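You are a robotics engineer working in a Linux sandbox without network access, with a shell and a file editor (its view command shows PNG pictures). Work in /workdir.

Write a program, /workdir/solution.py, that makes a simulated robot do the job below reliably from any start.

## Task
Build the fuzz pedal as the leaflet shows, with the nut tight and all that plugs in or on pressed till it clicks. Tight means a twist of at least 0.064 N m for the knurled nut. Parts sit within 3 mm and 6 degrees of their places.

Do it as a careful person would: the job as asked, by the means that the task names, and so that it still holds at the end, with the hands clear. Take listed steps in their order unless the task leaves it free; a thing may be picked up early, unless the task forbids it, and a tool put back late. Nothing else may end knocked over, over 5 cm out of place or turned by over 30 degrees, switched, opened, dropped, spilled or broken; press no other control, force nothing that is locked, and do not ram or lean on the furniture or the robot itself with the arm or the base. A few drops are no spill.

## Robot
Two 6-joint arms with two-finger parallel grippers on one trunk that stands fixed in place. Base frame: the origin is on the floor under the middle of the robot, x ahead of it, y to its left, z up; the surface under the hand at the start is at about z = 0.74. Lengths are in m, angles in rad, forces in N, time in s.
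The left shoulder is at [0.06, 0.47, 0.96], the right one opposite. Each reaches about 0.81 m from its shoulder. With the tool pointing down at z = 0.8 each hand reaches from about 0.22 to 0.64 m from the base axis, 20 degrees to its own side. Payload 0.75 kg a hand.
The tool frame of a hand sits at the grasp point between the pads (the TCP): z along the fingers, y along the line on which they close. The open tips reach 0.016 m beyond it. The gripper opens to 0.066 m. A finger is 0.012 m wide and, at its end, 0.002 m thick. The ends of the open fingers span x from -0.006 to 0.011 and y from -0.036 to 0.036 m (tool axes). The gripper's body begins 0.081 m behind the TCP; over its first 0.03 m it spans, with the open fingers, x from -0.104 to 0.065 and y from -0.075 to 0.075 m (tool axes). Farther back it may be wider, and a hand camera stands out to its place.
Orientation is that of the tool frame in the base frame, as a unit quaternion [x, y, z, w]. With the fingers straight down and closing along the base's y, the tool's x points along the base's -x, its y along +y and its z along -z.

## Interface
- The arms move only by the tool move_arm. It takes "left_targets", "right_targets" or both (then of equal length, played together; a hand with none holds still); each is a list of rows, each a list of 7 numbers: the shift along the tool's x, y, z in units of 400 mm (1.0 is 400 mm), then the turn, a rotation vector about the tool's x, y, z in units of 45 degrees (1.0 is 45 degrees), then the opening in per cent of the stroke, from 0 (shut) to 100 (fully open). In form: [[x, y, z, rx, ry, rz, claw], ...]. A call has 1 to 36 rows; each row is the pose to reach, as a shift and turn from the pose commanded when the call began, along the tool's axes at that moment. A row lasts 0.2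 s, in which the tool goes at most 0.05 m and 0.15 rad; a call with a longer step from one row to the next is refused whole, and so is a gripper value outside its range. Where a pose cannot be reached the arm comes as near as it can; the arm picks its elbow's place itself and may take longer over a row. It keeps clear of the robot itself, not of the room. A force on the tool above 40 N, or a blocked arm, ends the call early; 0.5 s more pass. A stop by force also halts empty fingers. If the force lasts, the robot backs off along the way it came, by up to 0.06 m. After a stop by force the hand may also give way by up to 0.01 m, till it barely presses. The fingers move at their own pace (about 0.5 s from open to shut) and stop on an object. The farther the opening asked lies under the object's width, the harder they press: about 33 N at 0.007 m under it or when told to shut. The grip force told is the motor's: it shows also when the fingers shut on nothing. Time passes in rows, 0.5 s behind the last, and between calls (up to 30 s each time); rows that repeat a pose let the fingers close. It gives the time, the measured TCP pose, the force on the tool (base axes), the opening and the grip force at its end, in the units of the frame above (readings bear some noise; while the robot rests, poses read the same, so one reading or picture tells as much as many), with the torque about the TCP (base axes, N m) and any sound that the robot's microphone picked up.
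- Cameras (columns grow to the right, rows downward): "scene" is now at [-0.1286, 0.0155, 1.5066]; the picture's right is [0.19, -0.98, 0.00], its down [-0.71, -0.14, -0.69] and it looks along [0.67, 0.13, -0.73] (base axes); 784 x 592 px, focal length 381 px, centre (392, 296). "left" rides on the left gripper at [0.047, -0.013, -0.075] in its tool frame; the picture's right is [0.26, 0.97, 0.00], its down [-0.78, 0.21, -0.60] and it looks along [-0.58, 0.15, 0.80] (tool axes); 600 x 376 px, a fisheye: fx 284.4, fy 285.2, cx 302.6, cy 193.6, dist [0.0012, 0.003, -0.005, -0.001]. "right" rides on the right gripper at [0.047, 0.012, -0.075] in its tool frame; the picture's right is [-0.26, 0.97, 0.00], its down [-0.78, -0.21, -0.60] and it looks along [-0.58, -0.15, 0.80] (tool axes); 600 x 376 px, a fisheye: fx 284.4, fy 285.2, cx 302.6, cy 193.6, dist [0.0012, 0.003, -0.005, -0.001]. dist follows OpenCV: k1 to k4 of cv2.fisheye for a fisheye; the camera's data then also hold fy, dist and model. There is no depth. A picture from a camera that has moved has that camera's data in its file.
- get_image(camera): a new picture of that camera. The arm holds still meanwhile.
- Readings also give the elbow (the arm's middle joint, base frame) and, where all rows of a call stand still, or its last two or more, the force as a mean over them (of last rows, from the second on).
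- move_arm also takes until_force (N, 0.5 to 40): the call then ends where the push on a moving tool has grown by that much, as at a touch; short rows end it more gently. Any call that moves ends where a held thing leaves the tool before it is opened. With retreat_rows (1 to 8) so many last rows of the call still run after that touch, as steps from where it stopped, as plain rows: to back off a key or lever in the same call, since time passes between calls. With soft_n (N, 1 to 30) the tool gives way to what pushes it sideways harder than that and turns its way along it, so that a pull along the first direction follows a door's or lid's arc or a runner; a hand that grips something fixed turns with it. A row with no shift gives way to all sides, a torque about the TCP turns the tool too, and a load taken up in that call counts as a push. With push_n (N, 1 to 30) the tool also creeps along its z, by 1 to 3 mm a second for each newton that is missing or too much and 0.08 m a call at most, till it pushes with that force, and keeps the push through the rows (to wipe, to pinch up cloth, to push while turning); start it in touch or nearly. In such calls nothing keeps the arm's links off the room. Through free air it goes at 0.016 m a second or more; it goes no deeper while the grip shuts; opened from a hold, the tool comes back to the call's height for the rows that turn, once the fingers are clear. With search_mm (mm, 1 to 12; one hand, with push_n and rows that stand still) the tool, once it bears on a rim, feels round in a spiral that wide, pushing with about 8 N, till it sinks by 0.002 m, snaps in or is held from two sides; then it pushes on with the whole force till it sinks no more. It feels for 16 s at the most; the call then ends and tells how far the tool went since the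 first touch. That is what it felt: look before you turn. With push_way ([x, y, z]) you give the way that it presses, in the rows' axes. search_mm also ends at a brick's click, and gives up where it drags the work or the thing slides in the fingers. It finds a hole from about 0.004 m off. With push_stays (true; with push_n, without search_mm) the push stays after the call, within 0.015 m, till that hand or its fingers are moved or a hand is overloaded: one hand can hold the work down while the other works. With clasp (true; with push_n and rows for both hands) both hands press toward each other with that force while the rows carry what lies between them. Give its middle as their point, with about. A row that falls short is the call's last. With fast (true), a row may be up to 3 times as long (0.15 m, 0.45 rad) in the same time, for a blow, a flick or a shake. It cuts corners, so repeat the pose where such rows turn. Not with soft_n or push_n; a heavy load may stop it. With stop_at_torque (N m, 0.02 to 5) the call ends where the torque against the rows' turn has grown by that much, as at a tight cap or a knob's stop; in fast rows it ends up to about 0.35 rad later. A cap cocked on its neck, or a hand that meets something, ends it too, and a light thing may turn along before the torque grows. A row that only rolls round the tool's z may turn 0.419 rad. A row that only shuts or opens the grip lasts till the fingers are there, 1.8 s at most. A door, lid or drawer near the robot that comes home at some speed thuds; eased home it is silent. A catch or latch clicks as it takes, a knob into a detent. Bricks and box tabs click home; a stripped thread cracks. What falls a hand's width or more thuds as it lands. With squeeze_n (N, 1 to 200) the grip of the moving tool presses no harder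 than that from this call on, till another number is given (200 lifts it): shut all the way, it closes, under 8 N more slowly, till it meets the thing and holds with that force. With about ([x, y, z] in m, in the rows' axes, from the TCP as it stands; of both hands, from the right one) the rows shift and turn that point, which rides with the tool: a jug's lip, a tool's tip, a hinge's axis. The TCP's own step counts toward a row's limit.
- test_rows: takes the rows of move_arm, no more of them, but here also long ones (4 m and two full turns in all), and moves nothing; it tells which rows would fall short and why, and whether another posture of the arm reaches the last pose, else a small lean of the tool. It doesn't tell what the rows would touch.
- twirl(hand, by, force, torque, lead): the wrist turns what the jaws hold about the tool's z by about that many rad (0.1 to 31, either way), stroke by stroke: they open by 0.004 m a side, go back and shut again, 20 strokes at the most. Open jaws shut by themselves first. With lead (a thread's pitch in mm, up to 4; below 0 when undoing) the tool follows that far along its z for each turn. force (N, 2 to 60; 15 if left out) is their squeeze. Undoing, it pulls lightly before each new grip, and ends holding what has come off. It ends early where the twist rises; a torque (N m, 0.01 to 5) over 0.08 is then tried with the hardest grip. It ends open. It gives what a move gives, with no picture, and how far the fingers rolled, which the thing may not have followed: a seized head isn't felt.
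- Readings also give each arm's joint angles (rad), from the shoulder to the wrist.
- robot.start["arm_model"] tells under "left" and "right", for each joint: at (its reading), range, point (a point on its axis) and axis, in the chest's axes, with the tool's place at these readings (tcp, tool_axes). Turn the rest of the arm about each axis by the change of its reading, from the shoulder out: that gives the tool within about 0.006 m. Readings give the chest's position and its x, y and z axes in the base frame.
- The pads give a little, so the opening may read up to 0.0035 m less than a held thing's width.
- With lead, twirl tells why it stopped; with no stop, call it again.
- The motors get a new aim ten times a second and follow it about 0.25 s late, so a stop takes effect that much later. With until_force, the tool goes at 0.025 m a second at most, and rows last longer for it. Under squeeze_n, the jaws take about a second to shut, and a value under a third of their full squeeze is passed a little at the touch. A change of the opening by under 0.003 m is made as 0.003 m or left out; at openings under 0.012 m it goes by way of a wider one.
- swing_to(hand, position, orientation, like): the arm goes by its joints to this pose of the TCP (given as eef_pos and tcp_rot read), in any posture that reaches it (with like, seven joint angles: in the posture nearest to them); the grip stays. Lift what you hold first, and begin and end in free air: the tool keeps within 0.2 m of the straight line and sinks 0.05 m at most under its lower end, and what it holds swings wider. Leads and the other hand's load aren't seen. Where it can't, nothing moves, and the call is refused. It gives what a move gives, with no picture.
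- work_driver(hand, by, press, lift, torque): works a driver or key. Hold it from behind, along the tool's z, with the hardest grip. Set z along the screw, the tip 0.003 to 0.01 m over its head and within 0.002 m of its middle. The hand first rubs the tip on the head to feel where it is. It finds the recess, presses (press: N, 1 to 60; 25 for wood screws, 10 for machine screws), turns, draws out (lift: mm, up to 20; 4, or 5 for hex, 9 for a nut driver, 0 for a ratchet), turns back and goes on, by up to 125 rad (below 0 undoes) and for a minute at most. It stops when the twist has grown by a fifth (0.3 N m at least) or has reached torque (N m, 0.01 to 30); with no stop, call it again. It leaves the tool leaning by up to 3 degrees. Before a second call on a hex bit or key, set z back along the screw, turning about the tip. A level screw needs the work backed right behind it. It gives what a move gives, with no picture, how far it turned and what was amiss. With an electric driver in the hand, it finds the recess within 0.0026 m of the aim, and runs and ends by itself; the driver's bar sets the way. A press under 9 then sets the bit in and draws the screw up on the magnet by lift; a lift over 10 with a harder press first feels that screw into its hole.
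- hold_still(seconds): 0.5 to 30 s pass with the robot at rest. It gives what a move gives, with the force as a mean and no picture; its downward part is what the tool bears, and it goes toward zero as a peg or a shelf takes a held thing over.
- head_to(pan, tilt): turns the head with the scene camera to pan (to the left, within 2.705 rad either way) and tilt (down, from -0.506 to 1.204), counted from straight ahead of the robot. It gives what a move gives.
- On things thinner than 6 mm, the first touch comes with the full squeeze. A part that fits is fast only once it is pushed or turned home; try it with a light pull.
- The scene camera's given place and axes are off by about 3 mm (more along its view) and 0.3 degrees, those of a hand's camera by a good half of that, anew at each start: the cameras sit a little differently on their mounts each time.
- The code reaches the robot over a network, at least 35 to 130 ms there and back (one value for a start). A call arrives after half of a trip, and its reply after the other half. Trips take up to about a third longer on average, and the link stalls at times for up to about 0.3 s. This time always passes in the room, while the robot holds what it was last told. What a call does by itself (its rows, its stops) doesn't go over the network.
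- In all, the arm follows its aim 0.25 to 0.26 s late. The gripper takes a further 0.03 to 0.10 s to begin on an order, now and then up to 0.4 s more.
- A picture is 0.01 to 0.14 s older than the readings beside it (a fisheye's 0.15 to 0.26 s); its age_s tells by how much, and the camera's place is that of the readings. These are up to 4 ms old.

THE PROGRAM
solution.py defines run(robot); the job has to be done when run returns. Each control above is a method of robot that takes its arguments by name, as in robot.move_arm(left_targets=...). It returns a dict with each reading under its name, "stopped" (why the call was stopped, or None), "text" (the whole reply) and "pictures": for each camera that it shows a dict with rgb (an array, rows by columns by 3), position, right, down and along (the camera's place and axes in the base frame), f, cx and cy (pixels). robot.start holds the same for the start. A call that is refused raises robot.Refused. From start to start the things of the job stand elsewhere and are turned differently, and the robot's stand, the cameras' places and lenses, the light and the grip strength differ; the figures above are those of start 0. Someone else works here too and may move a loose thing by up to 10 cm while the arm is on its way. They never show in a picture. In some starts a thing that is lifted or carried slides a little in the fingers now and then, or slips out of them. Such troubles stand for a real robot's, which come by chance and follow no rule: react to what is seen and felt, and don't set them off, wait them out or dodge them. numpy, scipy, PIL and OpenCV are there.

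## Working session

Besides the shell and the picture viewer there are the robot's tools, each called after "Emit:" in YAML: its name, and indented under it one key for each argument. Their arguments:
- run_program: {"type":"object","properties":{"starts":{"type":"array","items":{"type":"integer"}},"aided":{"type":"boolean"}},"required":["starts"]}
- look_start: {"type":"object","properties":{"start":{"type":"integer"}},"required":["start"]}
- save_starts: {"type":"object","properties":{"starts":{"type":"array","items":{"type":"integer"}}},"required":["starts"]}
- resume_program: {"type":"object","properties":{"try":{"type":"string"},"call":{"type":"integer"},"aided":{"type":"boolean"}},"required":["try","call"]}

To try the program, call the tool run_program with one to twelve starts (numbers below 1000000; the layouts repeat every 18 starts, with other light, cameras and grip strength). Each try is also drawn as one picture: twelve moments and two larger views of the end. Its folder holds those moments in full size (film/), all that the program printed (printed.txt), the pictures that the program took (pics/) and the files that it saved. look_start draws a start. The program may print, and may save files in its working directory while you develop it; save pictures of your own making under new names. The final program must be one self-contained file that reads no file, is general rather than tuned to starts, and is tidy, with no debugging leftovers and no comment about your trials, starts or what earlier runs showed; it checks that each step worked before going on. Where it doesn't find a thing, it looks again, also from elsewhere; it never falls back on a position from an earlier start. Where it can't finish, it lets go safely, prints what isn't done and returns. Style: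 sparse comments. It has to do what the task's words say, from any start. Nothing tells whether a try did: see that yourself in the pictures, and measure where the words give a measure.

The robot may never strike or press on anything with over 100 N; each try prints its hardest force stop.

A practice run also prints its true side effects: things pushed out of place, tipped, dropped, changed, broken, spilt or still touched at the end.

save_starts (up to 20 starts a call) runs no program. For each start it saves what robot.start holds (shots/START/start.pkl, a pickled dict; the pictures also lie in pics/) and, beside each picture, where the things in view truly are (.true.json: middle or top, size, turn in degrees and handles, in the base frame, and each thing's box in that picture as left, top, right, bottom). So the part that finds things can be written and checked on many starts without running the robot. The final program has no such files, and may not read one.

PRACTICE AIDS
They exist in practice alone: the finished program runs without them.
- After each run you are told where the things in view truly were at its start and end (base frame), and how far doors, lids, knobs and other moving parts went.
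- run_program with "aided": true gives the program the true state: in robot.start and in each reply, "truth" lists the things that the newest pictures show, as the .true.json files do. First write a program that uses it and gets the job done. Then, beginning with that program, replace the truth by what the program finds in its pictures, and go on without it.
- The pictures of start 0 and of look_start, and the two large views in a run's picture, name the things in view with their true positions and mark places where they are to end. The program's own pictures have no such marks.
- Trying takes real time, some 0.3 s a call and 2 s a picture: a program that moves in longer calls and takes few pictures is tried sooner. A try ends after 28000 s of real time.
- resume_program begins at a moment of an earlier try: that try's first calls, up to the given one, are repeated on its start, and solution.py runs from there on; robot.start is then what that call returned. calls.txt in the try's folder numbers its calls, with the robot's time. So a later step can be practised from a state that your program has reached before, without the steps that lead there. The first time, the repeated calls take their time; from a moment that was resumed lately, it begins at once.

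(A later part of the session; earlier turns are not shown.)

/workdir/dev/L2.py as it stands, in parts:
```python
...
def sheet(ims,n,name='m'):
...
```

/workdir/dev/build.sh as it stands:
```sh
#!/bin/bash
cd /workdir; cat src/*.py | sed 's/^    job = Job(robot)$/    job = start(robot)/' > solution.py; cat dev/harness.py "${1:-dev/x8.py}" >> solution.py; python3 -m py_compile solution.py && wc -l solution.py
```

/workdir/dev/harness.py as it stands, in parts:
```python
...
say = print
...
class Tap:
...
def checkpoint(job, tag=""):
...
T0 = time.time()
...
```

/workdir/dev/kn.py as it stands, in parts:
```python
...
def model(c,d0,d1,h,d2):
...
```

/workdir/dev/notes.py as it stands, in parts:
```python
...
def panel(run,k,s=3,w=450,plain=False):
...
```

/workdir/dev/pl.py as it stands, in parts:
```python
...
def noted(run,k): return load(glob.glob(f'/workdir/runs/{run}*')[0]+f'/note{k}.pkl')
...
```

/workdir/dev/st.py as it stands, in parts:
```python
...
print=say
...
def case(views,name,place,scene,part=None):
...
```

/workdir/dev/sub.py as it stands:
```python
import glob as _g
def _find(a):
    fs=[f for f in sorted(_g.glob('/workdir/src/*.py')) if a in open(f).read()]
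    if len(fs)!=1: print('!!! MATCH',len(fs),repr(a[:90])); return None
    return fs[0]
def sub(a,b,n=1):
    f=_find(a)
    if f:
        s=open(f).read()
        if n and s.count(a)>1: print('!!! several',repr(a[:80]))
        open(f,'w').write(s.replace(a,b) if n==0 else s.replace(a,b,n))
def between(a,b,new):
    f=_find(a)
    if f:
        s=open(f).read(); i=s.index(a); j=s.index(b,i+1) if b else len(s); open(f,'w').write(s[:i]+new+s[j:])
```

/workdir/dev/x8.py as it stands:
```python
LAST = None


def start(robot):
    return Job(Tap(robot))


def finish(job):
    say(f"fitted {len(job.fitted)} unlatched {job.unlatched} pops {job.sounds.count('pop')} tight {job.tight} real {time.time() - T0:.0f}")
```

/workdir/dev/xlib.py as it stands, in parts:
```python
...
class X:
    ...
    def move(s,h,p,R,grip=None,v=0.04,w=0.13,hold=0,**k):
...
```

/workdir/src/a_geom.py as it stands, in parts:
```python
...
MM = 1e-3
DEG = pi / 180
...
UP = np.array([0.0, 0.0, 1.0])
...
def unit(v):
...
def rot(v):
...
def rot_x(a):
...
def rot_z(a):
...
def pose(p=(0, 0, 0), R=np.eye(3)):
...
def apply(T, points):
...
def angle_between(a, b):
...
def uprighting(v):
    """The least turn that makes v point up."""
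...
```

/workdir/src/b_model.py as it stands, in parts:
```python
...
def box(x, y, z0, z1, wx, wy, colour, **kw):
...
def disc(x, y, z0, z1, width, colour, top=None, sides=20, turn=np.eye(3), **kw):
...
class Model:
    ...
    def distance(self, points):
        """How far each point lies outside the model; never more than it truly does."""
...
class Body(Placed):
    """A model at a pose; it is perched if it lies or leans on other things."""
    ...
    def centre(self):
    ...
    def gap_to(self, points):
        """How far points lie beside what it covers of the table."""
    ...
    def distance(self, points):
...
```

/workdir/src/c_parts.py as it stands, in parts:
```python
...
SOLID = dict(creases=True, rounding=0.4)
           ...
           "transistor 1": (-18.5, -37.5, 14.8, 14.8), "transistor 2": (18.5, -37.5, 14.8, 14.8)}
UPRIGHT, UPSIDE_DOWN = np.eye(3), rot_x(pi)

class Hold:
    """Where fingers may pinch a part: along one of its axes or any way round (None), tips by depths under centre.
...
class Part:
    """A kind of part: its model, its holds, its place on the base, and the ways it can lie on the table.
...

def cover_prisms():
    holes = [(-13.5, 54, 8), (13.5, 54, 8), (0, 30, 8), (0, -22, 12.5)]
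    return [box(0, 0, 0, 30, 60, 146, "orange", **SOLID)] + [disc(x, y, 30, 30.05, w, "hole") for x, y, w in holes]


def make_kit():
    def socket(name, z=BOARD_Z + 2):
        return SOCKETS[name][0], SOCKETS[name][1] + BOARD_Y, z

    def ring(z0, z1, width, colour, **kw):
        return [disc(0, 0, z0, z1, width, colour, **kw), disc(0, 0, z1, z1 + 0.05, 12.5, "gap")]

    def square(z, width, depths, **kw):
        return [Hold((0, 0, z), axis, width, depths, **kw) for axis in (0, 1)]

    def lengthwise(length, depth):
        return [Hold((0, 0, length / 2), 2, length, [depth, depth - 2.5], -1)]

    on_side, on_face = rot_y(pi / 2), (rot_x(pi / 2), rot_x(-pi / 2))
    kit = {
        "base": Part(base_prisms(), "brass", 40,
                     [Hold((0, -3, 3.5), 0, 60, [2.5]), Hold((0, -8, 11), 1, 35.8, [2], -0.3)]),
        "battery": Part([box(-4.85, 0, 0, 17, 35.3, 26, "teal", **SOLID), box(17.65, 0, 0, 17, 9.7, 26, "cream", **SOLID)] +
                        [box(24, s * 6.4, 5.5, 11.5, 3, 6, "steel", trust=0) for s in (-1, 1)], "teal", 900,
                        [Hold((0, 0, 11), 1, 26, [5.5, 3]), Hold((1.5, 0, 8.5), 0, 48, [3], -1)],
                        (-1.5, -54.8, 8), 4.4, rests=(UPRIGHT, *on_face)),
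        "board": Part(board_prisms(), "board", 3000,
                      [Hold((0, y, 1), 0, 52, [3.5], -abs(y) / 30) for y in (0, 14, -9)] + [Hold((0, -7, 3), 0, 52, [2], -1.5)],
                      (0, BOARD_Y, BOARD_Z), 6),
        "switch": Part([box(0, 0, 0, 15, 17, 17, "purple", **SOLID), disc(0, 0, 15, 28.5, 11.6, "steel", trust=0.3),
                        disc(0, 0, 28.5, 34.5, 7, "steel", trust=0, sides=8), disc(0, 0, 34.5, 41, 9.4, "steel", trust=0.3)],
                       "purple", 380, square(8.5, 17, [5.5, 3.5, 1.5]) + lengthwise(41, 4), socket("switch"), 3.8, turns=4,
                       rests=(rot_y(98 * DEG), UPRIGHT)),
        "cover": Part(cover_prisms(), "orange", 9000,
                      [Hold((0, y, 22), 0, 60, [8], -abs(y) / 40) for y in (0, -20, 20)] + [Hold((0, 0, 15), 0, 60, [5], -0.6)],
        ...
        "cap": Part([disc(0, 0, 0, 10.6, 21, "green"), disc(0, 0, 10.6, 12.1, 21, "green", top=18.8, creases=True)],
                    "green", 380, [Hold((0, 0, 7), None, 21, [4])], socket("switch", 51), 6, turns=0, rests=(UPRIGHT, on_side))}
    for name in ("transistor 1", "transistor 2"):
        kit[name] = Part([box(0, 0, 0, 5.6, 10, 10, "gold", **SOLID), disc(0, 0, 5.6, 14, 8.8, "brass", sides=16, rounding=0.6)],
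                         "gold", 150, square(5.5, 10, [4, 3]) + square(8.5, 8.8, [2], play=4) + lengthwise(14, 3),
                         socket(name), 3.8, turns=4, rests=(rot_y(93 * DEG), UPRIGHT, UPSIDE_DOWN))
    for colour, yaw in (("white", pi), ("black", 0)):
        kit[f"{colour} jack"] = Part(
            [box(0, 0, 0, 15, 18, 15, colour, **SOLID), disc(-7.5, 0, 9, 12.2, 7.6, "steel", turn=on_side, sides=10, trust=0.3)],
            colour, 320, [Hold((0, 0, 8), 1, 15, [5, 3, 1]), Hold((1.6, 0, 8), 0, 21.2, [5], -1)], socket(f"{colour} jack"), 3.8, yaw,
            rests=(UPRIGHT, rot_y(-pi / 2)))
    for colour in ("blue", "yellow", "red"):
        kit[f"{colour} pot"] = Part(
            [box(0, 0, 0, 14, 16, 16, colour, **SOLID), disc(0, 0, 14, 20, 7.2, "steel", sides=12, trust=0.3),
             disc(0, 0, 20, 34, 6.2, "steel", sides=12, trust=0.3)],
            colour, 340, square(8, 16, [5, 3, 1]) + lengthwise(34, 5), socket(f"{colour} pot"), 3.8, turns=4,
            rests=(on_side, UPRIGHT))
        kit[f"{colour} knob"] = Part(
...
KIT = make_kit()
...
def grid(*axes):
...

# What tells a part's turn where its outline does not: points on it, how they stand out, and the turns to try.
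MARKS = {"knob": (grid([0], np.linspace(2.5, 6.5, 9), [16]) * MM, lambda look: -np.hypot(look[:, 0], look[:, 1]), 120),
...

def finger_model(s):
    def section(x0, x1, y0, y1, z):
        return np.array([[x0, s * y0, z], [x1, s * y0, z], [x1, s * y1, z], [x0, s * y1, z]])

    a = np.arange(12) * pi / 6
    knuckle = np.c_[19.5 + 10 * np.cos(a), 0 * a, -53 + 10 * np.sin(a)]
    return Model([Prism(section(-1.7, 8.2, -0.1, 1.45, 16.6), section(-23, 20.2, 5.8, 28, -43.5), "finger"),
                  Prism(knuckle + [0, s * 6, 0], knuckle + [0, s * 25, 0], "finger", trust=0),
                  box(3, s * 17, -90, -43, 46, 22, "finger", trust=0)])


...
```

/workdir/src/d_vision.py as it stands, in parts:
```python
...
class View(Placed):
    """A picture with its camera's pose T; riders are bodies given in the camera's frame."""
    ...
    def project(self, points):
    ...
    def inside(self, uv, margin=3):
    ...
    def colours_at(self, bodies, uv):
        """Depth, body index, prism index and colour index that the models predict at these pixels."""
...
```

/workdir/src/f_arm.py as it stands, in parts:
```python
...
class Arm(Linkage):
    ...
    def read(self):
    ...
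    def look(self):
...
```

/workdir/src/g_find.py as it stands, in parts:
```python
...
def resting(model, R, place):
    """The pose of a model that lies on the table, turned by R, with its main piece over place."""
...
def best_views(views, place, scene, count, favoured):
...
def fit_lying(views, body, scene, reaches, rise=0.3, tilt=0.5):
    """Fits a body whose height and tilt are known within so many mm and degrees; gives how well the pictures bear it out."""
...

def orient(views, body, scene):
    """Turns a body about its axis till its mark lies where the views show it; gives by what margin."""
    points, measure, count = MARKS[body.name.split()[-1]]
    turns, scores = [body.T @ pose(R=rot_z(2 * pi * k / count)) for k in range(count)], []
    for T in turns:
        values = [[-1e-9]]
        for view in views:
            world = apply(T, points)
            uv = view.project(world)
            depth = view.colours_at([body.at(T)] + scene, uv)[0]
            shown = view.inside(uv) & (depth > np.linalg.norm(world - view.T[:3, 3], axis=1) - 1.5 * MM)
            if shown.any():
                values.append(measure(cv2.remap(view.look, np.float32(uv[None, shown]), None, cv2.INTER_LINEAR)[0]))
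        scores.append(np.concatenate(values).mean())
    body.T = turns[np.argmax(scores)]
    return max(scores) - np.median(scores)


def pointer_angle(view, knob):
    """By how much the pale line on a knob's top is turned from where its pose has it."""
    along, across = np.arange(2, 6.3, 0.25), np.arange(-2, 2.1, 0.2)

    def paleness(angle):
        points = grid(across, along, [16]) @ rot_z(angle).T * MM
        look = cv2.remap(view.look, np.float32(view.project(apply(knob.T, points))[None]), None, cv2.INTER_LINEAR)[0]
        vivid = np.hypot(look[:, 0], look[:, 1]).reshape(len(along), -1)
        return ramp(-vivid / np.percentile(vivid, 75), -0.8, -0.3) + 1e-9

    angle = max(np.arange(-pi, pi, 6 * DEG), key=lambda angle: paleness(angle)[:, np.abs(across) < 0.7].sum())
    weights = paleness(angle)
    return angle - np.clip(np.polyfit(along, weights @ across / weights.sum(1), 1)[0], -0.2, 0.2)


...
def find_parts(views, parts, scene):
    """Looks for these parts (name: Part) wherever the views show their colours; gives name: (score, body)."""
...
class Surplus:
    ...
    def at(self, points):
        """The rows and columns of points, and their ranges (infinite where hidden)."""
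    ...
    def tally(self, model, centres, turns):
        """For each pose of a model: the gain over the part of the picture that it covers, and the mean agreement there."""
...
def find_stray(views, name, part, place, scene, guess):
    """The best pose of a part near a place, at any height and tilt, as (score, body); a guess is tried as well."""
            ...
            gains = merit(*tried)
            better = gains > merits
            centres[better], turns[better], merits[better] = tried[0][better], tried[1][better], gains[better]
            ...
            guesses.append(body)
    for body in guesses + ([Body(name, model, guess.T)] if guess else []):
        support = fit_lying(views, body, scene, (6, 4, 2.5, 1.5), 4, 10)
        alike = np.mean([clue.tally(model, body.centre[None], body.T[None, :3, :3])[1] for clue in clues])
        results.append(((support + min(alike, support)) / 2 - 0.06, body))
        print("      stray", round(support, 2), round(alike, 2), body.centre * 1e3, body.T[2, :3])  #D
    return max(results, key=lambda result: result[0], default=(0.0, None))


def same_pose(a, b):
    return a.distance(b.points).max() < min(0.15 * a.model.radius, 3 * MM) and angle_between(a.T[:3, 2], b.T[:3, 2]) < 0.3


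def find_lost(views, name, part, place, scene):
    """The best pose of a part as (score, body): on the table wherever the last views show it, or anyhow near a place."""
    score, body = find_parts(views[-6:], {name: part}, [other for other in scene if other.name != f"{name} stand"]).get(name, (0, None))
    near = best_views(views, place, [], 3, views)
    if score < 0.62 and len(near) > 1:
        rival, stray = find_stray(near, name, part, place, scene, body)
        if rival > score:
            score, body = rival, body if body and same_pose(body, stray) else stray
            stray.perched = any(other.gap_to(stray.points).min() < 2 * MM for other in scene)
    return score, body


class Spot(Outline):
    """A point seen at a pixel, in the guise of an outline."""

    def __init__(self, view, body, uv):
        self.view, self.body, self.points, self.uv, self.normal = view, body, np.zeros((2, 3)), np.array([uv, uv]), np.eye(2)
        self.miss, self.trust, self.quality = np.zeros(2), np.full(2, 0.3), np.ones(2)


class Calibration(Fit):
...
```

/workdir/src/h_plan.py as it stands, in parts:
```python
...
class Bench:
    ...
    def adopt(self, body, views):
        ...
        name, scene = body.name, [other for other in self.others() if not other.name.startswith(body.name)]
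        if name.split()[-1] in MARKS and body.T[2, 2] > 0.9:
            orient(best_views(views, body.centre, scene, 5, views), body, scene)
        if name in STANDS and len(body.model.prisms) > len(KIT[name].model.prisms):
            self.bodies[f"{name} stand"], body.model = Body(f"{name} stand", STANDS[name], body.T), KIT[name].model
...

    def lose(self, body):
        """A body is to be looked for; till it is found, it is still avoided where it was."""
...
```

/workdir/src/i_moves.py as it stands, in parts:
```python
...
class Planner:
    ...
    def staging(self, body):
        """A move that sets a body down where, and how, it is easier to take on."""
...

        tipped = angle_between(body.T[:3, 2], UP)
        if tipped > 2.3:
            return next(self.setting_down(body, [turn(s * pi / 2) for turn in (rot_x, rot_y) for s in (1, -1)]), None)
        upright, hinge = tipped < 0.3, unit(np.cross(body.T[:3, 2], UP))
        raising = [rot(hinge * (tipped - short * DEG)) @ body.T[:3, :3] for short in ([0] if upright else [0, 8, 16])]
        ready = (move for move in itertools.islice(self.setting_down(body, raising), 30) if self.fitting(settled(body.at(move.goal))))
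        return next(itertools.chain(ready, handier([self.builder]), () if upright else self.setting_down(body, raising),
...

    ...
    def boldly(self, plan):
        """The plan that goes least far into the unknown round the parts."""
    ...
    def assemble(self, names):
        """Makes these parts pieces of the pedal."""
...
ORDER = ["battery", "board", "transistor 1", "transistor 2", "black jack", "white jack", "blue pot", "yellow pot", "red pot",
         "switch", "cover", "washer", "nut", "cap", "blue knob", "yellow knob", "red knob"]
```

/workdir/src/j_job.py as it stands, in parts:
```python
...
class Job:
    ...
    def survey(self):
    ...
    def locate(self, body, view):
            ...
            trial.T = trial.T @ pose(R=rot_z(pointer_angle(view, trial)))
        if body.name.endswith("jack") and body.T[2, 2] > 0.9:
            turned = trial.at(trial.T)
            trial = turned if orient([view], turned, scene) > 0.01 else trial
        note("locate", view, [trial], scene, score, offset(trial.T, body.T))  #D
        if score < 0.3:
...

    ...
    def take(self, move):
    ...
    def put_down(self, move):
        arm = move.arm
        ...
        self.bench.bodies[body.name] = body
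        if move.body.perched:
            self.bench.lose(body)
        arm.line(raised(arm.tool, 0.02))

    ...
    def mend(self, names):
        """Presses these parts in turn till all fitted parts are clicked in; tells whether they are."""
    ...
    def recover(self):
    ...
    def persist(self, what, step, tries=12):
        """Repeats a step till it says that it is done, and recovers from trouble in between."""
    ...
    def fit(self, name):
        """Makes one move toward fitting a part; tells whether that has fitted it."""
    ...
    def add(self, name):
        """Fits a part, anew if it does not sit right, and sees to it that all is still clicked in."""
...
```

```bash
cd /workdir && export OMP_NUM_THREADS=1; cat > dev/n2.py <<'E'
exec(open('/workdir/dev/notes.py').read().split("if __name__")[0])
ims=[]
for a in sys.argv[2:]:
    if '_' in a: run=glob.glob(f'/workdir/runs/{a}*')[0].split('/')[-1]; continue
    ims.append(panel(run,int(a.rstrip('p')),0,int(sys.argv[1]),a.endswith('p')))
sheet(ims,1600//int(sys.argv[1]))
E
python3 dev/n2.py 260 055_start13 6p 7p 8p 12p 13p 14p 18p 19p 20p 24p 25p 26p 055_start1 8p 9p 10p 14p 15p 16p 35p 36p 37p 41p 42p 43p; ls -d runs/055*
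```

```text
runs/055_start1
runs/055_start13
```

View /workdir/pics/m.png

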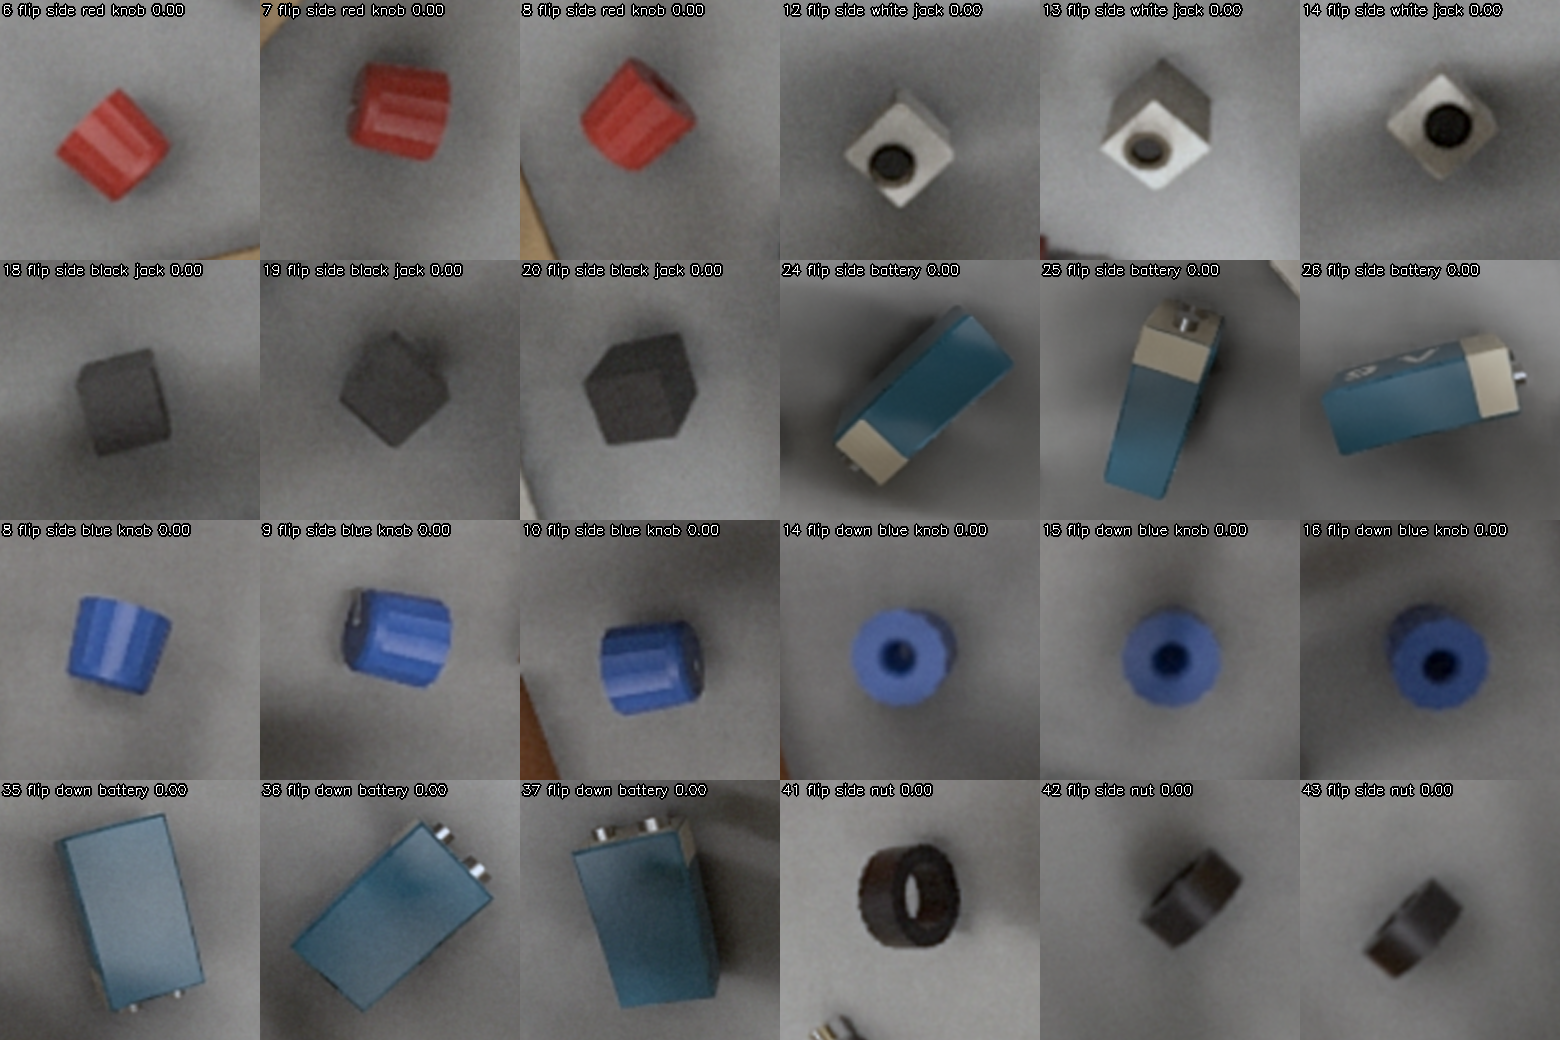

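```bash
cd /workdir && export OMP_NUM_THREADS=1 && cat > dev/p1.py <<'E'
exec(open('/workdir/dev/sub.py').read())
between('''        "battery": Part([box(-4.85''','''        "board": Part(''','''        "battery": Part([box(-4.85, 0, 0, 17, 35.3, 26, "teal", **SOLID), box(17.65, 0, 0, 17, 9.7, 26, "cream", **SOLID),
                         box(17.5, 0, -0.05, 0.1, 9.6, 25.6, "teal", trust=0)] +
                        [box(24, s * 6.4, 5.5, 11.5, 3, 6, "steel", trust=0) for s in (-1, 1)], "teal", 900,
                        [Hold((0, 0, 11), 1, 26, [5.5, 3]), Hold((1.5, 0, 8.5), 0, 48, [3], -1)],
                        (-1.5, -54.8, 8), 4.4, rests=(UPRIGHT, *on_face, UPSIDE_DOWN)),
''')
between('''def cover_prisms():''','''def make_kit():''','''def cover_prisms():
    return [box(0, 0, 0, 30, 60, 146, "orange", **SOLID)] + [disc(x, y, 30, 30.05, w, "hole") for x, y, w in COVER_HOLES]


''')
sub('''UPRIGHT, UPSIDE_DOWN =''','''COVER_HOLES = [(-13.5, 54, 8), (13.5, 54, 8), (0, 30, 8), (0, -22, 12.5)]
UPRIGHT, UPSIDE_DOWN =''')
between('''# What tells a part's turn''','''def finger_model''','''class Mark:
    """What tells apart poses that share an outline: points of the part, and how they stand out in View.look.

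    The poses are count turns about its axis, also turned over if a height is given; the points may lie depth inside it.
    """

    def __init__(self, points, measure, count, height=None, depth=1.5):
        self.points, self.measure, self.depth = np.array(points) * MM, measure, depth * MM
        sides = [pose()] + ([pose([0, 0, height * MM], UPSIDE_DOWN)] if height else [])
        self.poses = [side @ pose(R=rot_z(2 * pi * k / count)) for side in sides for k in range(count)]


def pale(look):
    return -np.hypot(look[:, 0], look[:, 1])


def contrast_over(least):
    return lambda look: np.abs(np.diff(look[:, 2])) - least


MARKS = {"knob": Mark(grid([0], np.linspace(2.5, 6.5, 9), [16]), pale, 120),
         "jack": Mark(grid([12], np.linspace(-5, 5, 15), [11]), contrast_over(0.055), 2),
         "washer": Mark(np.vstack([grid([-4, 4], np.linspace(-13, 13, 14), [-2, -5, -8]), grid([-3, 0, 3], [-14, 14], [-2, -5, -8])]),
                        lambda look: -look[:, 2], 4)}
SPOKES = [rot_z(k * pi / 4)[:, 0] * r for k in range(8) for r in (1, 7)]
UNDERSIDES = {"knob": Mark(SPOKES, contrast_over(0.25), 1, 16), "cap": Mark(SPOKES, contrast_over(0.25), 1, 12.1),
              "cover": Mark([[x, y, 29] + 0.25 * spoke for x, y, _ in COVER_HOLES for spoke in SPOKES], pale, 2, 30, 60)}


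''')
between('''def orient(views, body, scene):''','''def pointer_angle(''','''def orient(views, body, scene, marks=MARKS):
    """Turns a body that stands till its mark, if it has one, lies where the views show it; gives by what margin."""
    mark, scores = marks.get(body.name.split()[-1]), []
    if not mark or max((body.T @ P)[2, 2] for P in mark.poses) < 0.9:
        return 0.0
    for P in mark.poses:
        values, world = [[-1e-9]], apply(body.T @ P, mark.points)
        for view in views:
            uv = view.project(world)
            depth, which = view.colours_at([body.at(body.T @ P)] + scene, uv)[:2]
            slack = np.where(which == 0, mark.depth, 1.5 * MM)
            shown = view.inside(uv) & (depth > np.linalg.norm(world - view.T[:3, 3], axis=1) - slack)
            if shown.any():
                values.append(mark.measure(cv2.remap(view.look, np.float32(uv[None, shown]), None, cv2.INTER_LINEAR)[0]))
        scores.append(np.concatenate(values).mean())
    if len(scores) < 5: print("      orient", body.name, np.array(scores))  #D
    body.T = body.T @ mark.poses[np.argmax(scores)]
    return max(scores) - np.median(scores)


''')
sub('''        if name.split()[-1] in MARKS and body.T[2, 2] > 0.9:
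            orient(best_views(views, body.centre, scene, 5, views), body, scene)
''','''        orient(best_views(views, body.centre, scene, 5, views), body, scene)
''')
sub('''        if body.name.endswith("jack") and body.T[2, 2] > 0.9:
            turned = trial.at(trial.T)
            trial = turned if orient([view], turned, scene) > 0.01 else trial
''','''        if body.name.endswith("jack"):
            turned = trial.at(trial.T)
            trial = turned if orient([view], turned, scene) > 0.01 else trial
        if not part.turns and abs(body.T[2, 2]) > 0.9:
            trial.T = pose(trial.T[:3, 3], body.T[:3, :3])
''')
between('''    for body in guesses + (''','''class Spot(''','''    for body in guesses + ([Body(name, model, guess.T)] if guess else []):
        support = fit_lying(views, body, scene, (6, 4, 2.5, 1.5), 4, 10)
        body.perched = any(other.gap_to(body.points).min() < 2 * MM for other in scene)
        if not body.perched:
            axis = np.abs(body.T[2, :3]).argmax()
            flat = uprighting(body.T[:3, axis] * body.T[2, axis]) @ body.T[:3, :3]
            body.T = resting(model, flat, apply(body.T, model.centres[0]))
            support = fit_lying(views, body, scene, (4, 2.5, 1.5))
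        alike = np.mean([clue.tally(model, body.centre[None], body.T[None, :3, :3])[1] for clue in clues])
        results.append(((support + min(alike, support)) / 2 - 0.07, body))
        print("      stray", round(support, 2), round(alike, 2), body.centre * 1e3, body.T[2, :3])  #D
    return max(results, key=lambda result: result[0], default=(0.0, None))


def same_pose(a, b):
    return a.distance(b.points).max() < min(0.15 * a.model.radius, 3 * MM) and angle_between(a.T[:3, 2], b.T[:3, 2]) < 0.3


def find_lost(views, name, part, place, scene):
    """The best pose of a part as (score, body): on the table wherever the last views show it, or anyhow near a place."""
    score, body = find_parts(views[-6:], {name: part}, [other for other in scene if other.name != f"{name} stand"]).get(name, (0, None))
    near = best_views(views, place, [], 3, views)
    if score < 0.62 and len(near) > 1:
        rival, stray = find_stray(near, name, part, place, scene, body)
        if rival > score:
            score, body = rival, body if body and same_pose(body, stray) else stray
    if body:
        orient(near, body, scene, UNDERSIDES)
    return score, body


''')
between('''        tipped = angle_between(body.T[:3, 2], UP)
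        if tipped > 2.3:''','''        ready = (move''','''        tipped = angle_between(body.T[:3, 2], UP)
        upright, hinge = tipped < 0.3, unit(np.cross(body.T[:3, 2], UP))
        raising = [rot(hinge * (tipped - short * DEG)) @ body.T[:3, :3] for short in ([0] if upright else [0, 8, 16])]
        if tipped > 2.3:
            raising = [turn(s * pi / 2) for turn in (rot_x, rot_y) for s in (1, -1)]
''')
sub('''        if move.body.perched:
            self.bench.lose(body)
''','''        if move.body.perched or move.body.T[2, 2] < 0.9 < min(body.T[2, 2], KIT[body.name].rests[0][2, 2]):
            self.bench.lose(body)
''')
E
python3 dev/p1.py; cat > dev/st2.py <<'E'
exec(open('/workdir/dev/st.py').read().split("if __name__")[0])
ims=[]
for run,ks in (('053_start34',(127,128)),('053_start34',(150,152,153)),('053_start34',(121,122)),('055_start13',(40,41,42)),('055_start13',(34,35,36)),('055_start1',(14,15,16)),('055_start1',(8,9,10)),('055_start13',(6,7,8)),('055_start1',(35,36,37)),('055_start1',(29,30,31)),('055_start13',(24,25,26)),('055_start13',(28,29)),('055_start1',(41,42,43)),('055_start13',(12,13,14)),('055_start13',(18,19,20))):
    N=[noted(run,k) for k in ks]; b=N[-1][2][0]; sc=[o for o in N[-1][3] if o.name!=b.name]
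    say('TRUE',b.name,b.centre,b.T[2,:3])
    ims+=case([n[1] for n in N],b.name,b.centre*[1,1,0]+[0,0,.74],sc)
sheet([cv2.resize(i,(170,170)) for i in ims],9)
E
python3 dev/st2.py | grep -v stray
```

```text
TRUE cover [ 0.43 -0.12  0.75] [0.08 0.   1.  ]
      orient cover [-1.48 -1.78 -0.42 -1.02]
cover 0.67 1.0 s (array([ 0.43, -0.12,  0.75]), array([ 0.06, -0.  , -1.  ]), False)
TRUE cover [ 0.42 -0.12  0.75] [-0.01  0.03  1.  ]
      orient cover [-1.02 -1.22 -0.09 -0.92]
cover 0.61 3.1 s (array([ 0.42, -0.12,  0.76]), array([-0.  , -0.02, -1.  ]), False)
TRUE cover [ 0.44 -0.18  0.76] [-0.01  0.    1.  ]
      orient cover [-0.21 -1.08 -1.19 -1.  ]
cover 0.71 0.9 s (array([ 0.44, -0.18,  0.76]), array([-0., -0.,  1.]), False)
TRUE cover [ 0.43 -0.22  0.76] [-0.    0.01 -1.  ]
      orient cover [-1.11 -0.71 -0.79 -0.27]
cover 0.44 4.6 s (array([ 0.43, -0.23,  0.75]), array([ 0.02, -0.04, -1.  ]), False)
TRUE cover [ 0.43 -0.23  0.81] [ 0.01 -1.   -0.01]
cover 0.59 5.2 s (array([ 0.43, -0.23,  0.81]), array([ 0., -1.,  0.]), False)
TRUE blue knob [ 0.34 -0.13  0.75] [-0.  0. -1.]
      orient blue knob [ 1.14 -0.  ]
blue knob 0.55 1.6 s (array([ 0.34, -0.13,  0.75]), array([ 0.,  0., -1.]), False)
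TRUE blue knob [ 0.31 -0.13  0.75] [ 1. -0. -0.]
blue knob 0.67 1.5 s (array([ 0.31, -0.13,  0.75]), array([-1.  , -0.  , -0.01]), False)
TRUE red knob [ 0.42 -0.33  0.75] [-0.   -1.    0.01]
red knob 0.76 0.5 s (array([ 0.42, -0.33,  0.75]), array([-1.  ,  0.  , -0.06]), False)
TRUE battery [0.36 0.23 0.75] [-0.   -0.01 -1.  ]
battery 0.44 2.4 s (array([0.36, 0.23, 0.75]), array([-0.  ,  0.03, -1.  ]), False)
TRUE battery [0.35 0.22 0.76] [ 1. -0. -0.]
battery 0 2.0 s None
TRUE battery [0.26 0.03 0.75] [-0. -1. -0.]
battery 0.49 2.1 s (array([0.26, 0.03, 0.75]), array([-0.,  1.,  0.]), False)
TRUE nut [ 0.39 -0.29  0.75] [ 0.19  0.65 -0.74]
nut 0.62 1.5 s (array([ 0.39, -0.29,  0.74]), array([-0., -0., -1.]), False)
TRUE nut [ 0.48 -0.12  0.75] [ 0.01  1.   -0.01]
nut 0.56 2.3 s (array([ 0.47, -0.12,  0.75]), array([-1., -0.,  0.]), False)
TRUE white jack [ 0.28 -0.01  0.75] [ 1.   -0.01  0.  ]
white jack 0.31 3.8 s (array([ 0.28, -0.02,  0.75]), array([1., 0., 0.]), False)
TRUE black jack [ 0.53 -0.21  0.75] [-1. -0.  0.]
black jack 0.6 3.3 s (array([ 0.53, -0.21,  0.75]), array([-1.  , -0.01, -0.  ]), False)
```

View /workdir/pics/m.png

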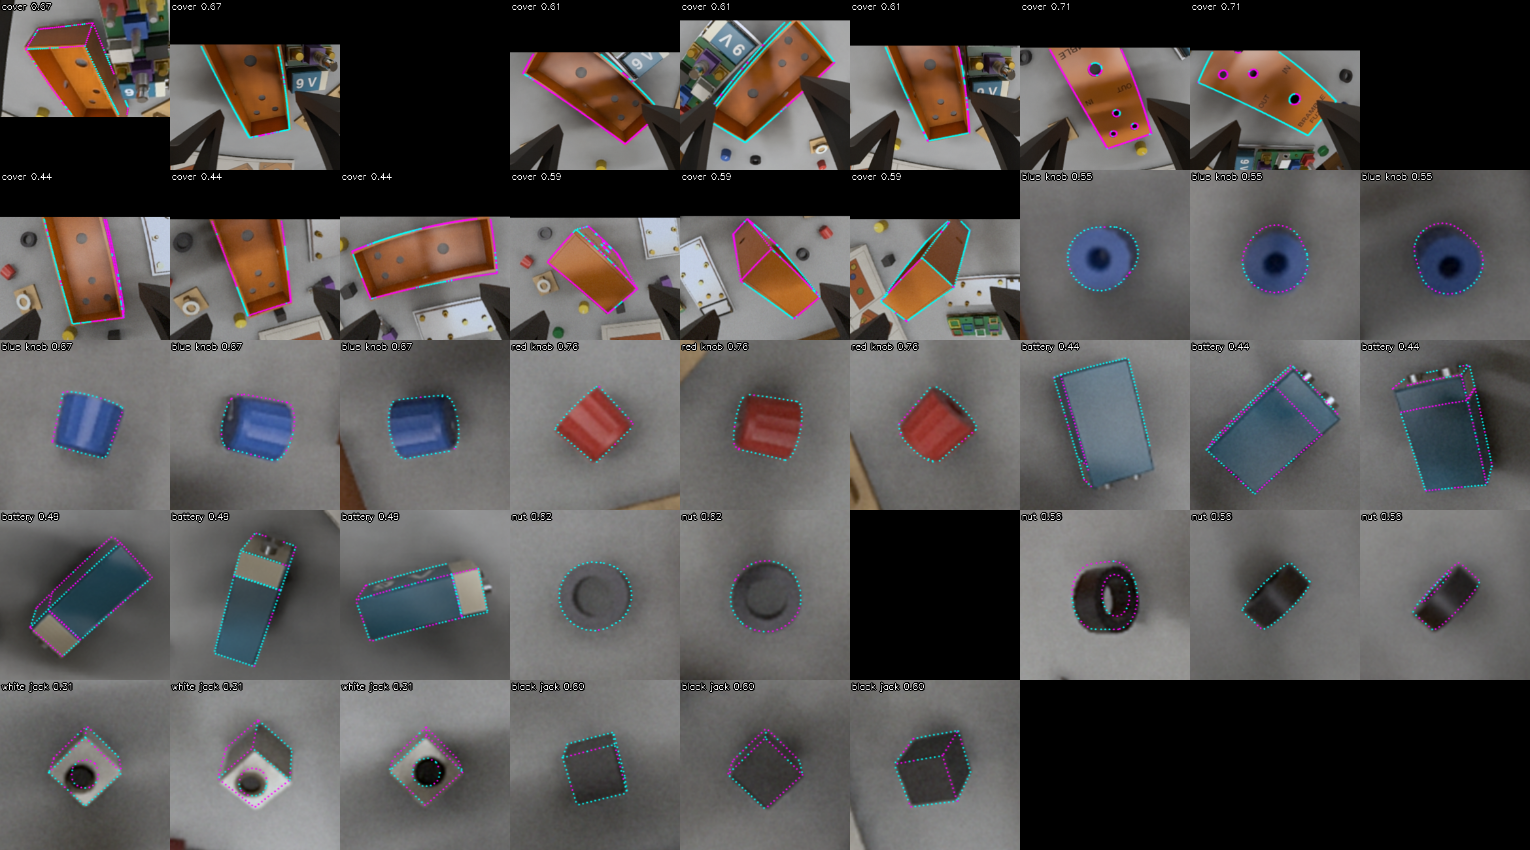

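```bash
cd /workdir && export OMP_NUM_THREADS=1 && cat > dev/p1.py <<'E'
exec(open('/workdir/dev/sub.py').read())
sub('''            [box(0, 0, 0, 15, 18, 15, colour, **SOLID), disc(-7.5, 0, 9, 12.2, 7.6, "steel", turn=on_side, sides=10, trust=0.3)],
''','''            [box(0, 0, 0, 15, 18, 15, colour, **SOLID), disc(-7.5, 0, 9, 12.2, 7.6, "steel", turn=on_side, sides=10, trust=0.3),
             disc(-7.5, 0, 12.2, 12.25, 7, "hole", turn=on_side, sides=10, trust=0.3)],
''')
sub('''        return [disc(0, 0, z0, z1, width, colour, **kw), disc(0, 0, z1, z1 + 0.05, 12.5, "gap")]
''','''        return [disc(0, 0, z0, z1, width, colour, **kw)] + [disc(0, 0, z, z + 0.02, 12.5, "gap") for z in (z1, z0 - 0.02)]
''')
sub('''    if body:
        orient(near, body, scene, UNDERSIDES)
''','''    if body:
        body.T = max((rolled(body, turn) for turn in ALIKE.get(name.split()[-1], [0])), key=lambda T: T[2, 2])
        orient(near, body, scene, UNDERSIDES)
''')
sub('''def same_pose(a, b):''','''def rolled(body, degrees):
    """The pose of a body after a turn about the x axis through the middle of its main piece."""
    return body.T @ pose(body.model.centres[0], rot_x(degrees * DEG)) @ pose(-body.model.centres[0])


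def same_pose(a, b):''')
sub('''SPOKES = [''','''ALIKE = {"jack": (0, 90, 180, 270), "nut": (0, 180), "washer": (0, 180)}
SPOKES = [''')
E
python3 dev/p1.py; cat > dev/x11.py <<'E'
LAST = "white jack"


def start(robot):
    job = Job(Tap(robot))
    plain, which = Job.arrange, int(abs(robot.start["left_eef_pos"][0]) * 1e6)

    def build(self):
        job.survey()
        job.persist("placing the base", job.arrange)
        checkpoint(job, "arranged")
        B = job.bench.bodies
        first = job.planner.builder.hand == "right"
        B["black jack"].T = rolled(B["black jack"], 90 if first else 180)
        B["cap"].T = rolled(B["cap"], 180)
        for _ in range(3):
            def flip():
                body = job.bench.bodies["cap"]
                if body.T[2, 2] > 0.9: return True
                move = job.planner.boldly(lambda: job.planner.staging(body))
                print("cap move", bool(move), move and move.goal[2, :3])
                if not move: return True
                job.take(move); job.put_down(move)
                return move.goal[2, 2] > 0.9
        try: job.persist("cap", flip, 6); job.recover()
        except Stuck as e: print(e)
        for name in ORDER[:5]:
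            print("=====", name)
            if name == "black jack":
                Job.seat = lambda s, a, T, p, patient, f=Job.seat: f(s, a, T, p, False)
                job.persist("jack", lambda: job.fit(name), 8)
                job.planner.assemble(job.fitted)
                job.mend([name])
            else:
                job.add(name)
    Job.build = build
    return job


def finish(job):
    say(f"fitted {len(job.fitted)} unlatched {job.unlatched} real {time.time() - T0:.0f}")
E
dev/build.sh dev/x11.py
```

```text
2563 solution.py
```

Emit:
run_program:
  starts: [13,11]
  aided: true

```text
start 13: the program ran to its end; ended at 908 s after 370 calls; force stops 0; side effects: none; picture: runs/056_start13/film.png
truly, at the start (base frame, m): pedal base middle [0.398, -0.12, 0.75], turned -90.0 degrees; pedal cover middle [0.419, -0.221, 0.755], turned -95.0 degrees; switch washer middle [0.471, -0.315, 0.754], turned -87.0 degrees; circuit board middle [0.419, -0.044, 0.756], turned -88.0 degrees; pedal battery middle [0.396, 0.1, 0.748], turned -49.0 degrees; transistor middle [0.237, 0.093, 0.745], turned 95.0 degrees; transistor middle [0.212, -0.039, 0.745], turned 36.0 degrees; white jack socket middle [0.425, 0.015, 0.747], turned 12.0 degrees; black jack socket middle [0.522, -0.018, 0.747], turned 18.0 degrees; red potentiometer middle [0.327, 0.025, 0.748], turned 157.0 degrees; yellow potentiometer middle [0.329, 0.11, 0.748], turned -12.0 degrees; blue potentiometer middle [0.246, 0.129, 0.748], turned -165.0 degrees; foot switch middle [0.516, -0.134, 0.748], turned -76.0 degrees; knurled nut middle [0.393, -0.287, 0.744], turned -19.0 degrees; red knob middle [0.431, -0.403, 0.748], turned 140.0 degrees; yellow knob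 middle [0.529, -0.265, 0.748], turned -113.0 degrees
truly, at the end (base frame, m): pedal base middle [0.398, -0.121, 0.75], turned -89.0 degrees; pedal cover middle [0.419, -0.221, 0.755], turned -95.0 degrees; switch washer middle [0.471, -0.315, 0.754], turned -87.0 degrees; circuit board middle [0.413, -0.121, 0.757], turned -89.0 degrees; pedal battery middle [0.343, -0.122, 0.757], turned -89.0 degrees; transistor middle [0.375, -0.103, 0.763], turned -176.0 degrees; transistor middle [0.189, -0.107, 0.745], turned 130.0 degrees; white jack socket middle [0.425, 0.015, 0.747], turned 12.0 degrees; black jack socket middle [0.522, -0.018, 0.747], turned 18.0 degrees; red potentiometer middle [0.327, 0.025, 0.748], turned 157.0 degrees; yellow potentiometer middle [0.329, 0.11, 0.748], turned -12.0 degrees; blue potentiometer middle [0.246, 0.129, 0.748], turned -165.0 degrees; foot switch middle [0.516, -0.134, 0.748], turned -76.0 degrees; knurled nut middle [0.393, -0.287, 0.744], turned -19.0 degrees; red knob middle [0.431, -0.403, 0.748], turned 140.0 degrees; yellow knob middle [0.529, -0.265, 0.748], turned -113.0 degrees
fitted 3 unlatched 0 real 525

start 11: the program ran to its end; ended at 746 s after 406 calls; force stops 0; side effects: none; picture: runs/056_start11/film.png
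truly, at the start (base frame, m): pedal base middle [0.444, 0.069, 0.75], turned 65.0 degrees; pedal cover middle [0.49, -0.043, 0.755], turned -92.0 degrees; switch washer middle [0.654, -0.075, 0.754], turned -96.0 degrees; circuit board middle [0.49, 0.185, 0.756], turned -94.0 degrees; pedal battery middle [0.359, -0.046, 0.748], turned -26.0 degrees; transistor middle [0.354, 0.279, 0.745], turned -67.0 degrees; transistor middle [0.536, 0.271, 0.745], turned -79.0 degrees; white jack socket middle [0.588, 0.247, 0.747], turned -34.0 degrees; black jack socket middle [0.648, 0.264, 0.747], turned -84.0 degrees; red potentiometer middle [0.603, 0.141, 0.748], turned 67.0 degrees; yellow potentiometer middle [0.569, 0.335, 0.748], turned 158.0 degrees; blue potentiometer middle [0.372, 0.232, 0.748], turned -127.0 degrees; foot switch middle [0.318, 0.184, 0.748], turned -169.0 degrees; knurled nut middle [0.645, 0.051, 0.744], turned -124.0 degrees; red knob middle [0.622, -0.236, 0.748], turned -59.0 degrees; yellow knob middle [0.596, -0.004, 0.748], turned -65.0 degrees
truly, at the end (base frame, m): pedal base middle [0.392, 0.087, 0.75], turned 89.0 degrees; pedal cover middle [0.49, -0.043, 0.755], turned -92.0 degrees; circuit board middle [0.377, 0.087, 0.757], turned 89.0 degrees; pedal battery middle [0.447, 0.087, 0.757], turned 90.0 degrees; transistor middle [0.414, 0.106, 0.763], turned -94.0 degrees; white jack socket middle [0.588, 0.247, 0.747], turned -34.0 degrees; black jack socket middle [0.386, 0.102, 0.765], turned 89.0 degrees; red potentiometer middle [0.603, 0.141, 0.748], turned 67.0 degrees; yellow potentiometer middle [0.569, 0.335, 0.748], turned 158.0 degrees; blue potentiometer middle [0.372, 0.232, 0.748], turned -127.0 degrees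; foot switch middle [0.318, 0.184, 0.748], turned -169.0 degrees; knurled nut middle [0.645, 0.051, 0.744], turned -124.0 degrees; red knob middle [0.622, -0.236, 0.748], turned -59.0 degrees; yellow knob middle [0.596, -0.004, 0.748], turned -65.0 degrees; blue knob middle [0.362, -0.174, 0.748], turned -131.0 degrees; switch topper middle [0.443, -0.189, 0.746], turned 94.0 degrees
fitted 5 unlatched 1 real 387
```

```bash
cd /workdir && export OMP_NUM_THREADS=1; python3 dev/sm.py 056; for s in 13 11; do grep -E "=====|Trouble|cap|orient|up |put |Not done" runs/056_start$s/log.txt | cut -c1-130 | head -48; done; tail -22 runs/056_start11/log.txt | cut -c1-120
```

```text
056_start11 pre:Tp | board:TSEs | tr1:TpTEs | tr2:TpTSE [transistor 2 does not go home] p?TEs | bjack:TpTpTp?TE [black jack does not go home] p?TE [black jack does not go home] p?TE!!!!
056_start13 pre:? | battery:TpTEs | board:TEEfs | tr1:TpTpTSE [transistor 1 does not go home] p?TEs | tr2:T [transistor 2 is not in fingers] ? [no hand can take transistor 2] ? [no hand can take transistor 2] ? [no hand can take transistor 2] ? [Not done: the transistor 2 cannot be found. Still to fit: transistor 2]
{'cover': 0.57, 'base': 0.63, 'battery': 0.55, 'cap': 0.66, 'red knob': 0.82, 'red pot': 0.67, 'blue pot': 0.68, 'blue knob': 0.66
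      orient washer [0.44 0.17 0.44 0.17]
      orient white jack [ 0.03 -0.05]
      orient black jack [ 0.01 -0.03]
     up [-0. -0.  1.] False
     up [-0.  0.  1.] False
cap move False None
===== battery
put [-0.77 -0.12  0.57] [-1.8  5.8  2.1] tilt 1
===== board
===== transistor 1
put [0.8  0.74 0.88] [-1.1  4.1  1.2] tilt 14
put [-3.82 -3.02 -5.02] [-1.8 -2.8  8.8] tilt 56
Trouble with fitting the transistor 1: the transistor 1 does not go home
put [-0.17  2.01  1.96] [-3.1 -6.4  2.4] tilt 16
     up [-0.   -0.01  1.  ] False
     up [-0.01 -0.    1.  ] False
     up [-0.01 -0.    1.  ] False
===== transistor 2
Trouble with fitting the transistor 2: the transistor 2 is not in the fingers
     up [-1.    0.   -0.05] False
     up [-1.    0.   -0.06] False
Trouble with fitting the transistor 2: no hand can take the transistor 2
     up [-1.   -0.   -0.05] False
     up [-1.   -0.   -0.06] False
     up [-1.   -0.   -0.06] False
     up [-1.   -0.   -0.06] False
     up [-1.   -0.   -0.05] False
Trouble with fitting the transistor 2: no hand can take the transistor 2
     up [-1.   -0.   -0.05] False
     up [-1.   -0.   -0.06] False
Trouble with fitting the transistor 2: no hand can take the transistor 2
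     up [-1.    0.   -0.06] False
     up [-1.    0.   -0.06] False
     up [-1.    0.   -0.06] False
     up [-1.    0.   -0.06] False
     up [-1.    0.   -0.06] False
     up [-1.   -0.   -0.06] False
     up [-1.   -0.   -0.06] False
     up [-1.   -0.   -0.06] False
     up [-1.   -0.   -0.05] False
     up [-1.    0.   -0.05] False
     up [-1.    0.   -0.05] False
     up [-1.    0.   -0.05] False
     up [-1.    0.   -0.05] False
     up [-1.    0.   -0.05] False
     up [-0.67  0.23 -0.7 ] True
     up [ 0. -1. -0.] False
{'cover': 0.67, 'board': 0.54, 'base': 0.67, 'battery': 0.56, 'switch': 0.54, 'cap': 0.77, 'red knob': 0.87, 'red pot': 0.78, 'blu
      orient washer [0.77 0.39 0.77 0.39]
      orient white jack [ 0.03 -0.04]
      orient black jack [ 0.   -0.03]
put [-0.11  0.27 -1.43] [-3.1  3.7 -0.7] tilt 7
cap move False None
===== battery
===== board
===== transistor 1
put [-1.07  0.67 -1.13] [-3.3  1.7  5.1] tilt 56
===== transistor 2
put [-2.13 -0.27 -0.46] [-3.9  2.3  5.8] tilt 42
Trouble with fitting the transistor 2: the transistor 2 does not go home
put [ 0.95  0.05 -0.95] [-3.3  2.4  6.4] tilt 0
     up [ 0.   -0.01  1.  ] False
     up [-0.01 -0.    1.  ] False
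===== black jack
put [-2.96  0.47 -1.07] [ 0.4 -0.6  3.8] tilt 21
put [0.21 2.16 0.37] [-3.   2.   3.9] tilt 41
put [-1.4  -1.1  -0.91] [-1.2  0.   4.1] tilt 52
     up [0.01 0.01 1.  ] False
     up [0.01 0.   1.  ] False
      orient black jack [ 0.   -0.04]
      orient black jack [-0.03 -0.02]
Trouble with jack: the black jack does not go home
put [-0.87 -0.52 -1.79] [-6.1  2.6  7.3] tilt 1
     up [-0.    0.01  1.  ] False
     up [-0. -0.  1.] False
      orient black jack [ 0.13 -0.04]
      orient black jack [-0.01 -0.04]
Trouble with jack: the black jack does not go home
put [-1.89  0.25 -0.31] [-4.8  2.4  2. ] tilt 1
     up [0.   0.01 1.  ] False
     up [0.01 0.   1.  ] False
      orient black jack [ 0.08 -0.04]
      orient black jack [-0.02 -0.02]
straddle [-1.17  3.64 -3.41]
take left black jack miss [0.09 2.5  2.18] tilt 1
gap 0.0138 0.015 33.0 miss [0.09 2.5  2.18]
  note 86 inspect True black jack score 0.72 d [0.57 0.09 0.03] [-0.12 -0.65  0.13]
  note 87 inspect True black jack score 0.45 d [ 0.58 -0.    0.02] [-0.03 -0.13 -0.  ]
  note 88 sight base score 0.61 d [ 0.54 -0.09  0.3 ] [-0.1  -0.15  0.01]
      load on pedal [-0.2   0.89 18.4  -0.12  0.38 -0.32]
  note 89 inspect True black jack score 0.43 d [ 0.55 -0.04  0.03] [-0.03 -0.   -0.07]
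  note 90 sight base score 0.62 d [-0.45  0.06  0.11] [ 0.02 -0.04 -0.03]
      load on pedal [ 0.45 -0.72 11.74  0.13 -0.21  0.04]
ABOVE [ 0.12 -0.2   5.59]
ENTER -1.0 [ 0.09 -0.3   1.98] [-2.4  1.8  7. ]
PRESS 8 [ 0.19 -0.3   1.88] [ 2.1 -2.1 12.1]
PRESS 14 [ 0.13 -0.27  1.69] [ 1.6 -2.4 16.3]
PRESS 20 [ 0.23 -0.17  1.59] [ 2.7 -2.2 23. ]
PRESS 26 [ 0.23 -0.18  1.29] [ 1.4 -2.3 24.8]
let go 0.0248 0.1
  note 91 sight base score 0.64 d [ 0.56 -0.9  -0.25] [-0.57 -0.02 -0.12]
PUSH black jack 8 [ 1.34 -1.1   1.34] [ 0.3 -1.6 11.8]
PUSH black jack 14 [ 1.4  -1.11  1.15] [ 2.4 -3.1 19.1]
PUSH black jack 20 [ 1.1  -1.1   1.15] [ 0.2 -0.2 22. ]
PUSH black jack 24 [ 1.1  -1.01  1.05] [ 0.4  0.4 23.8]
```

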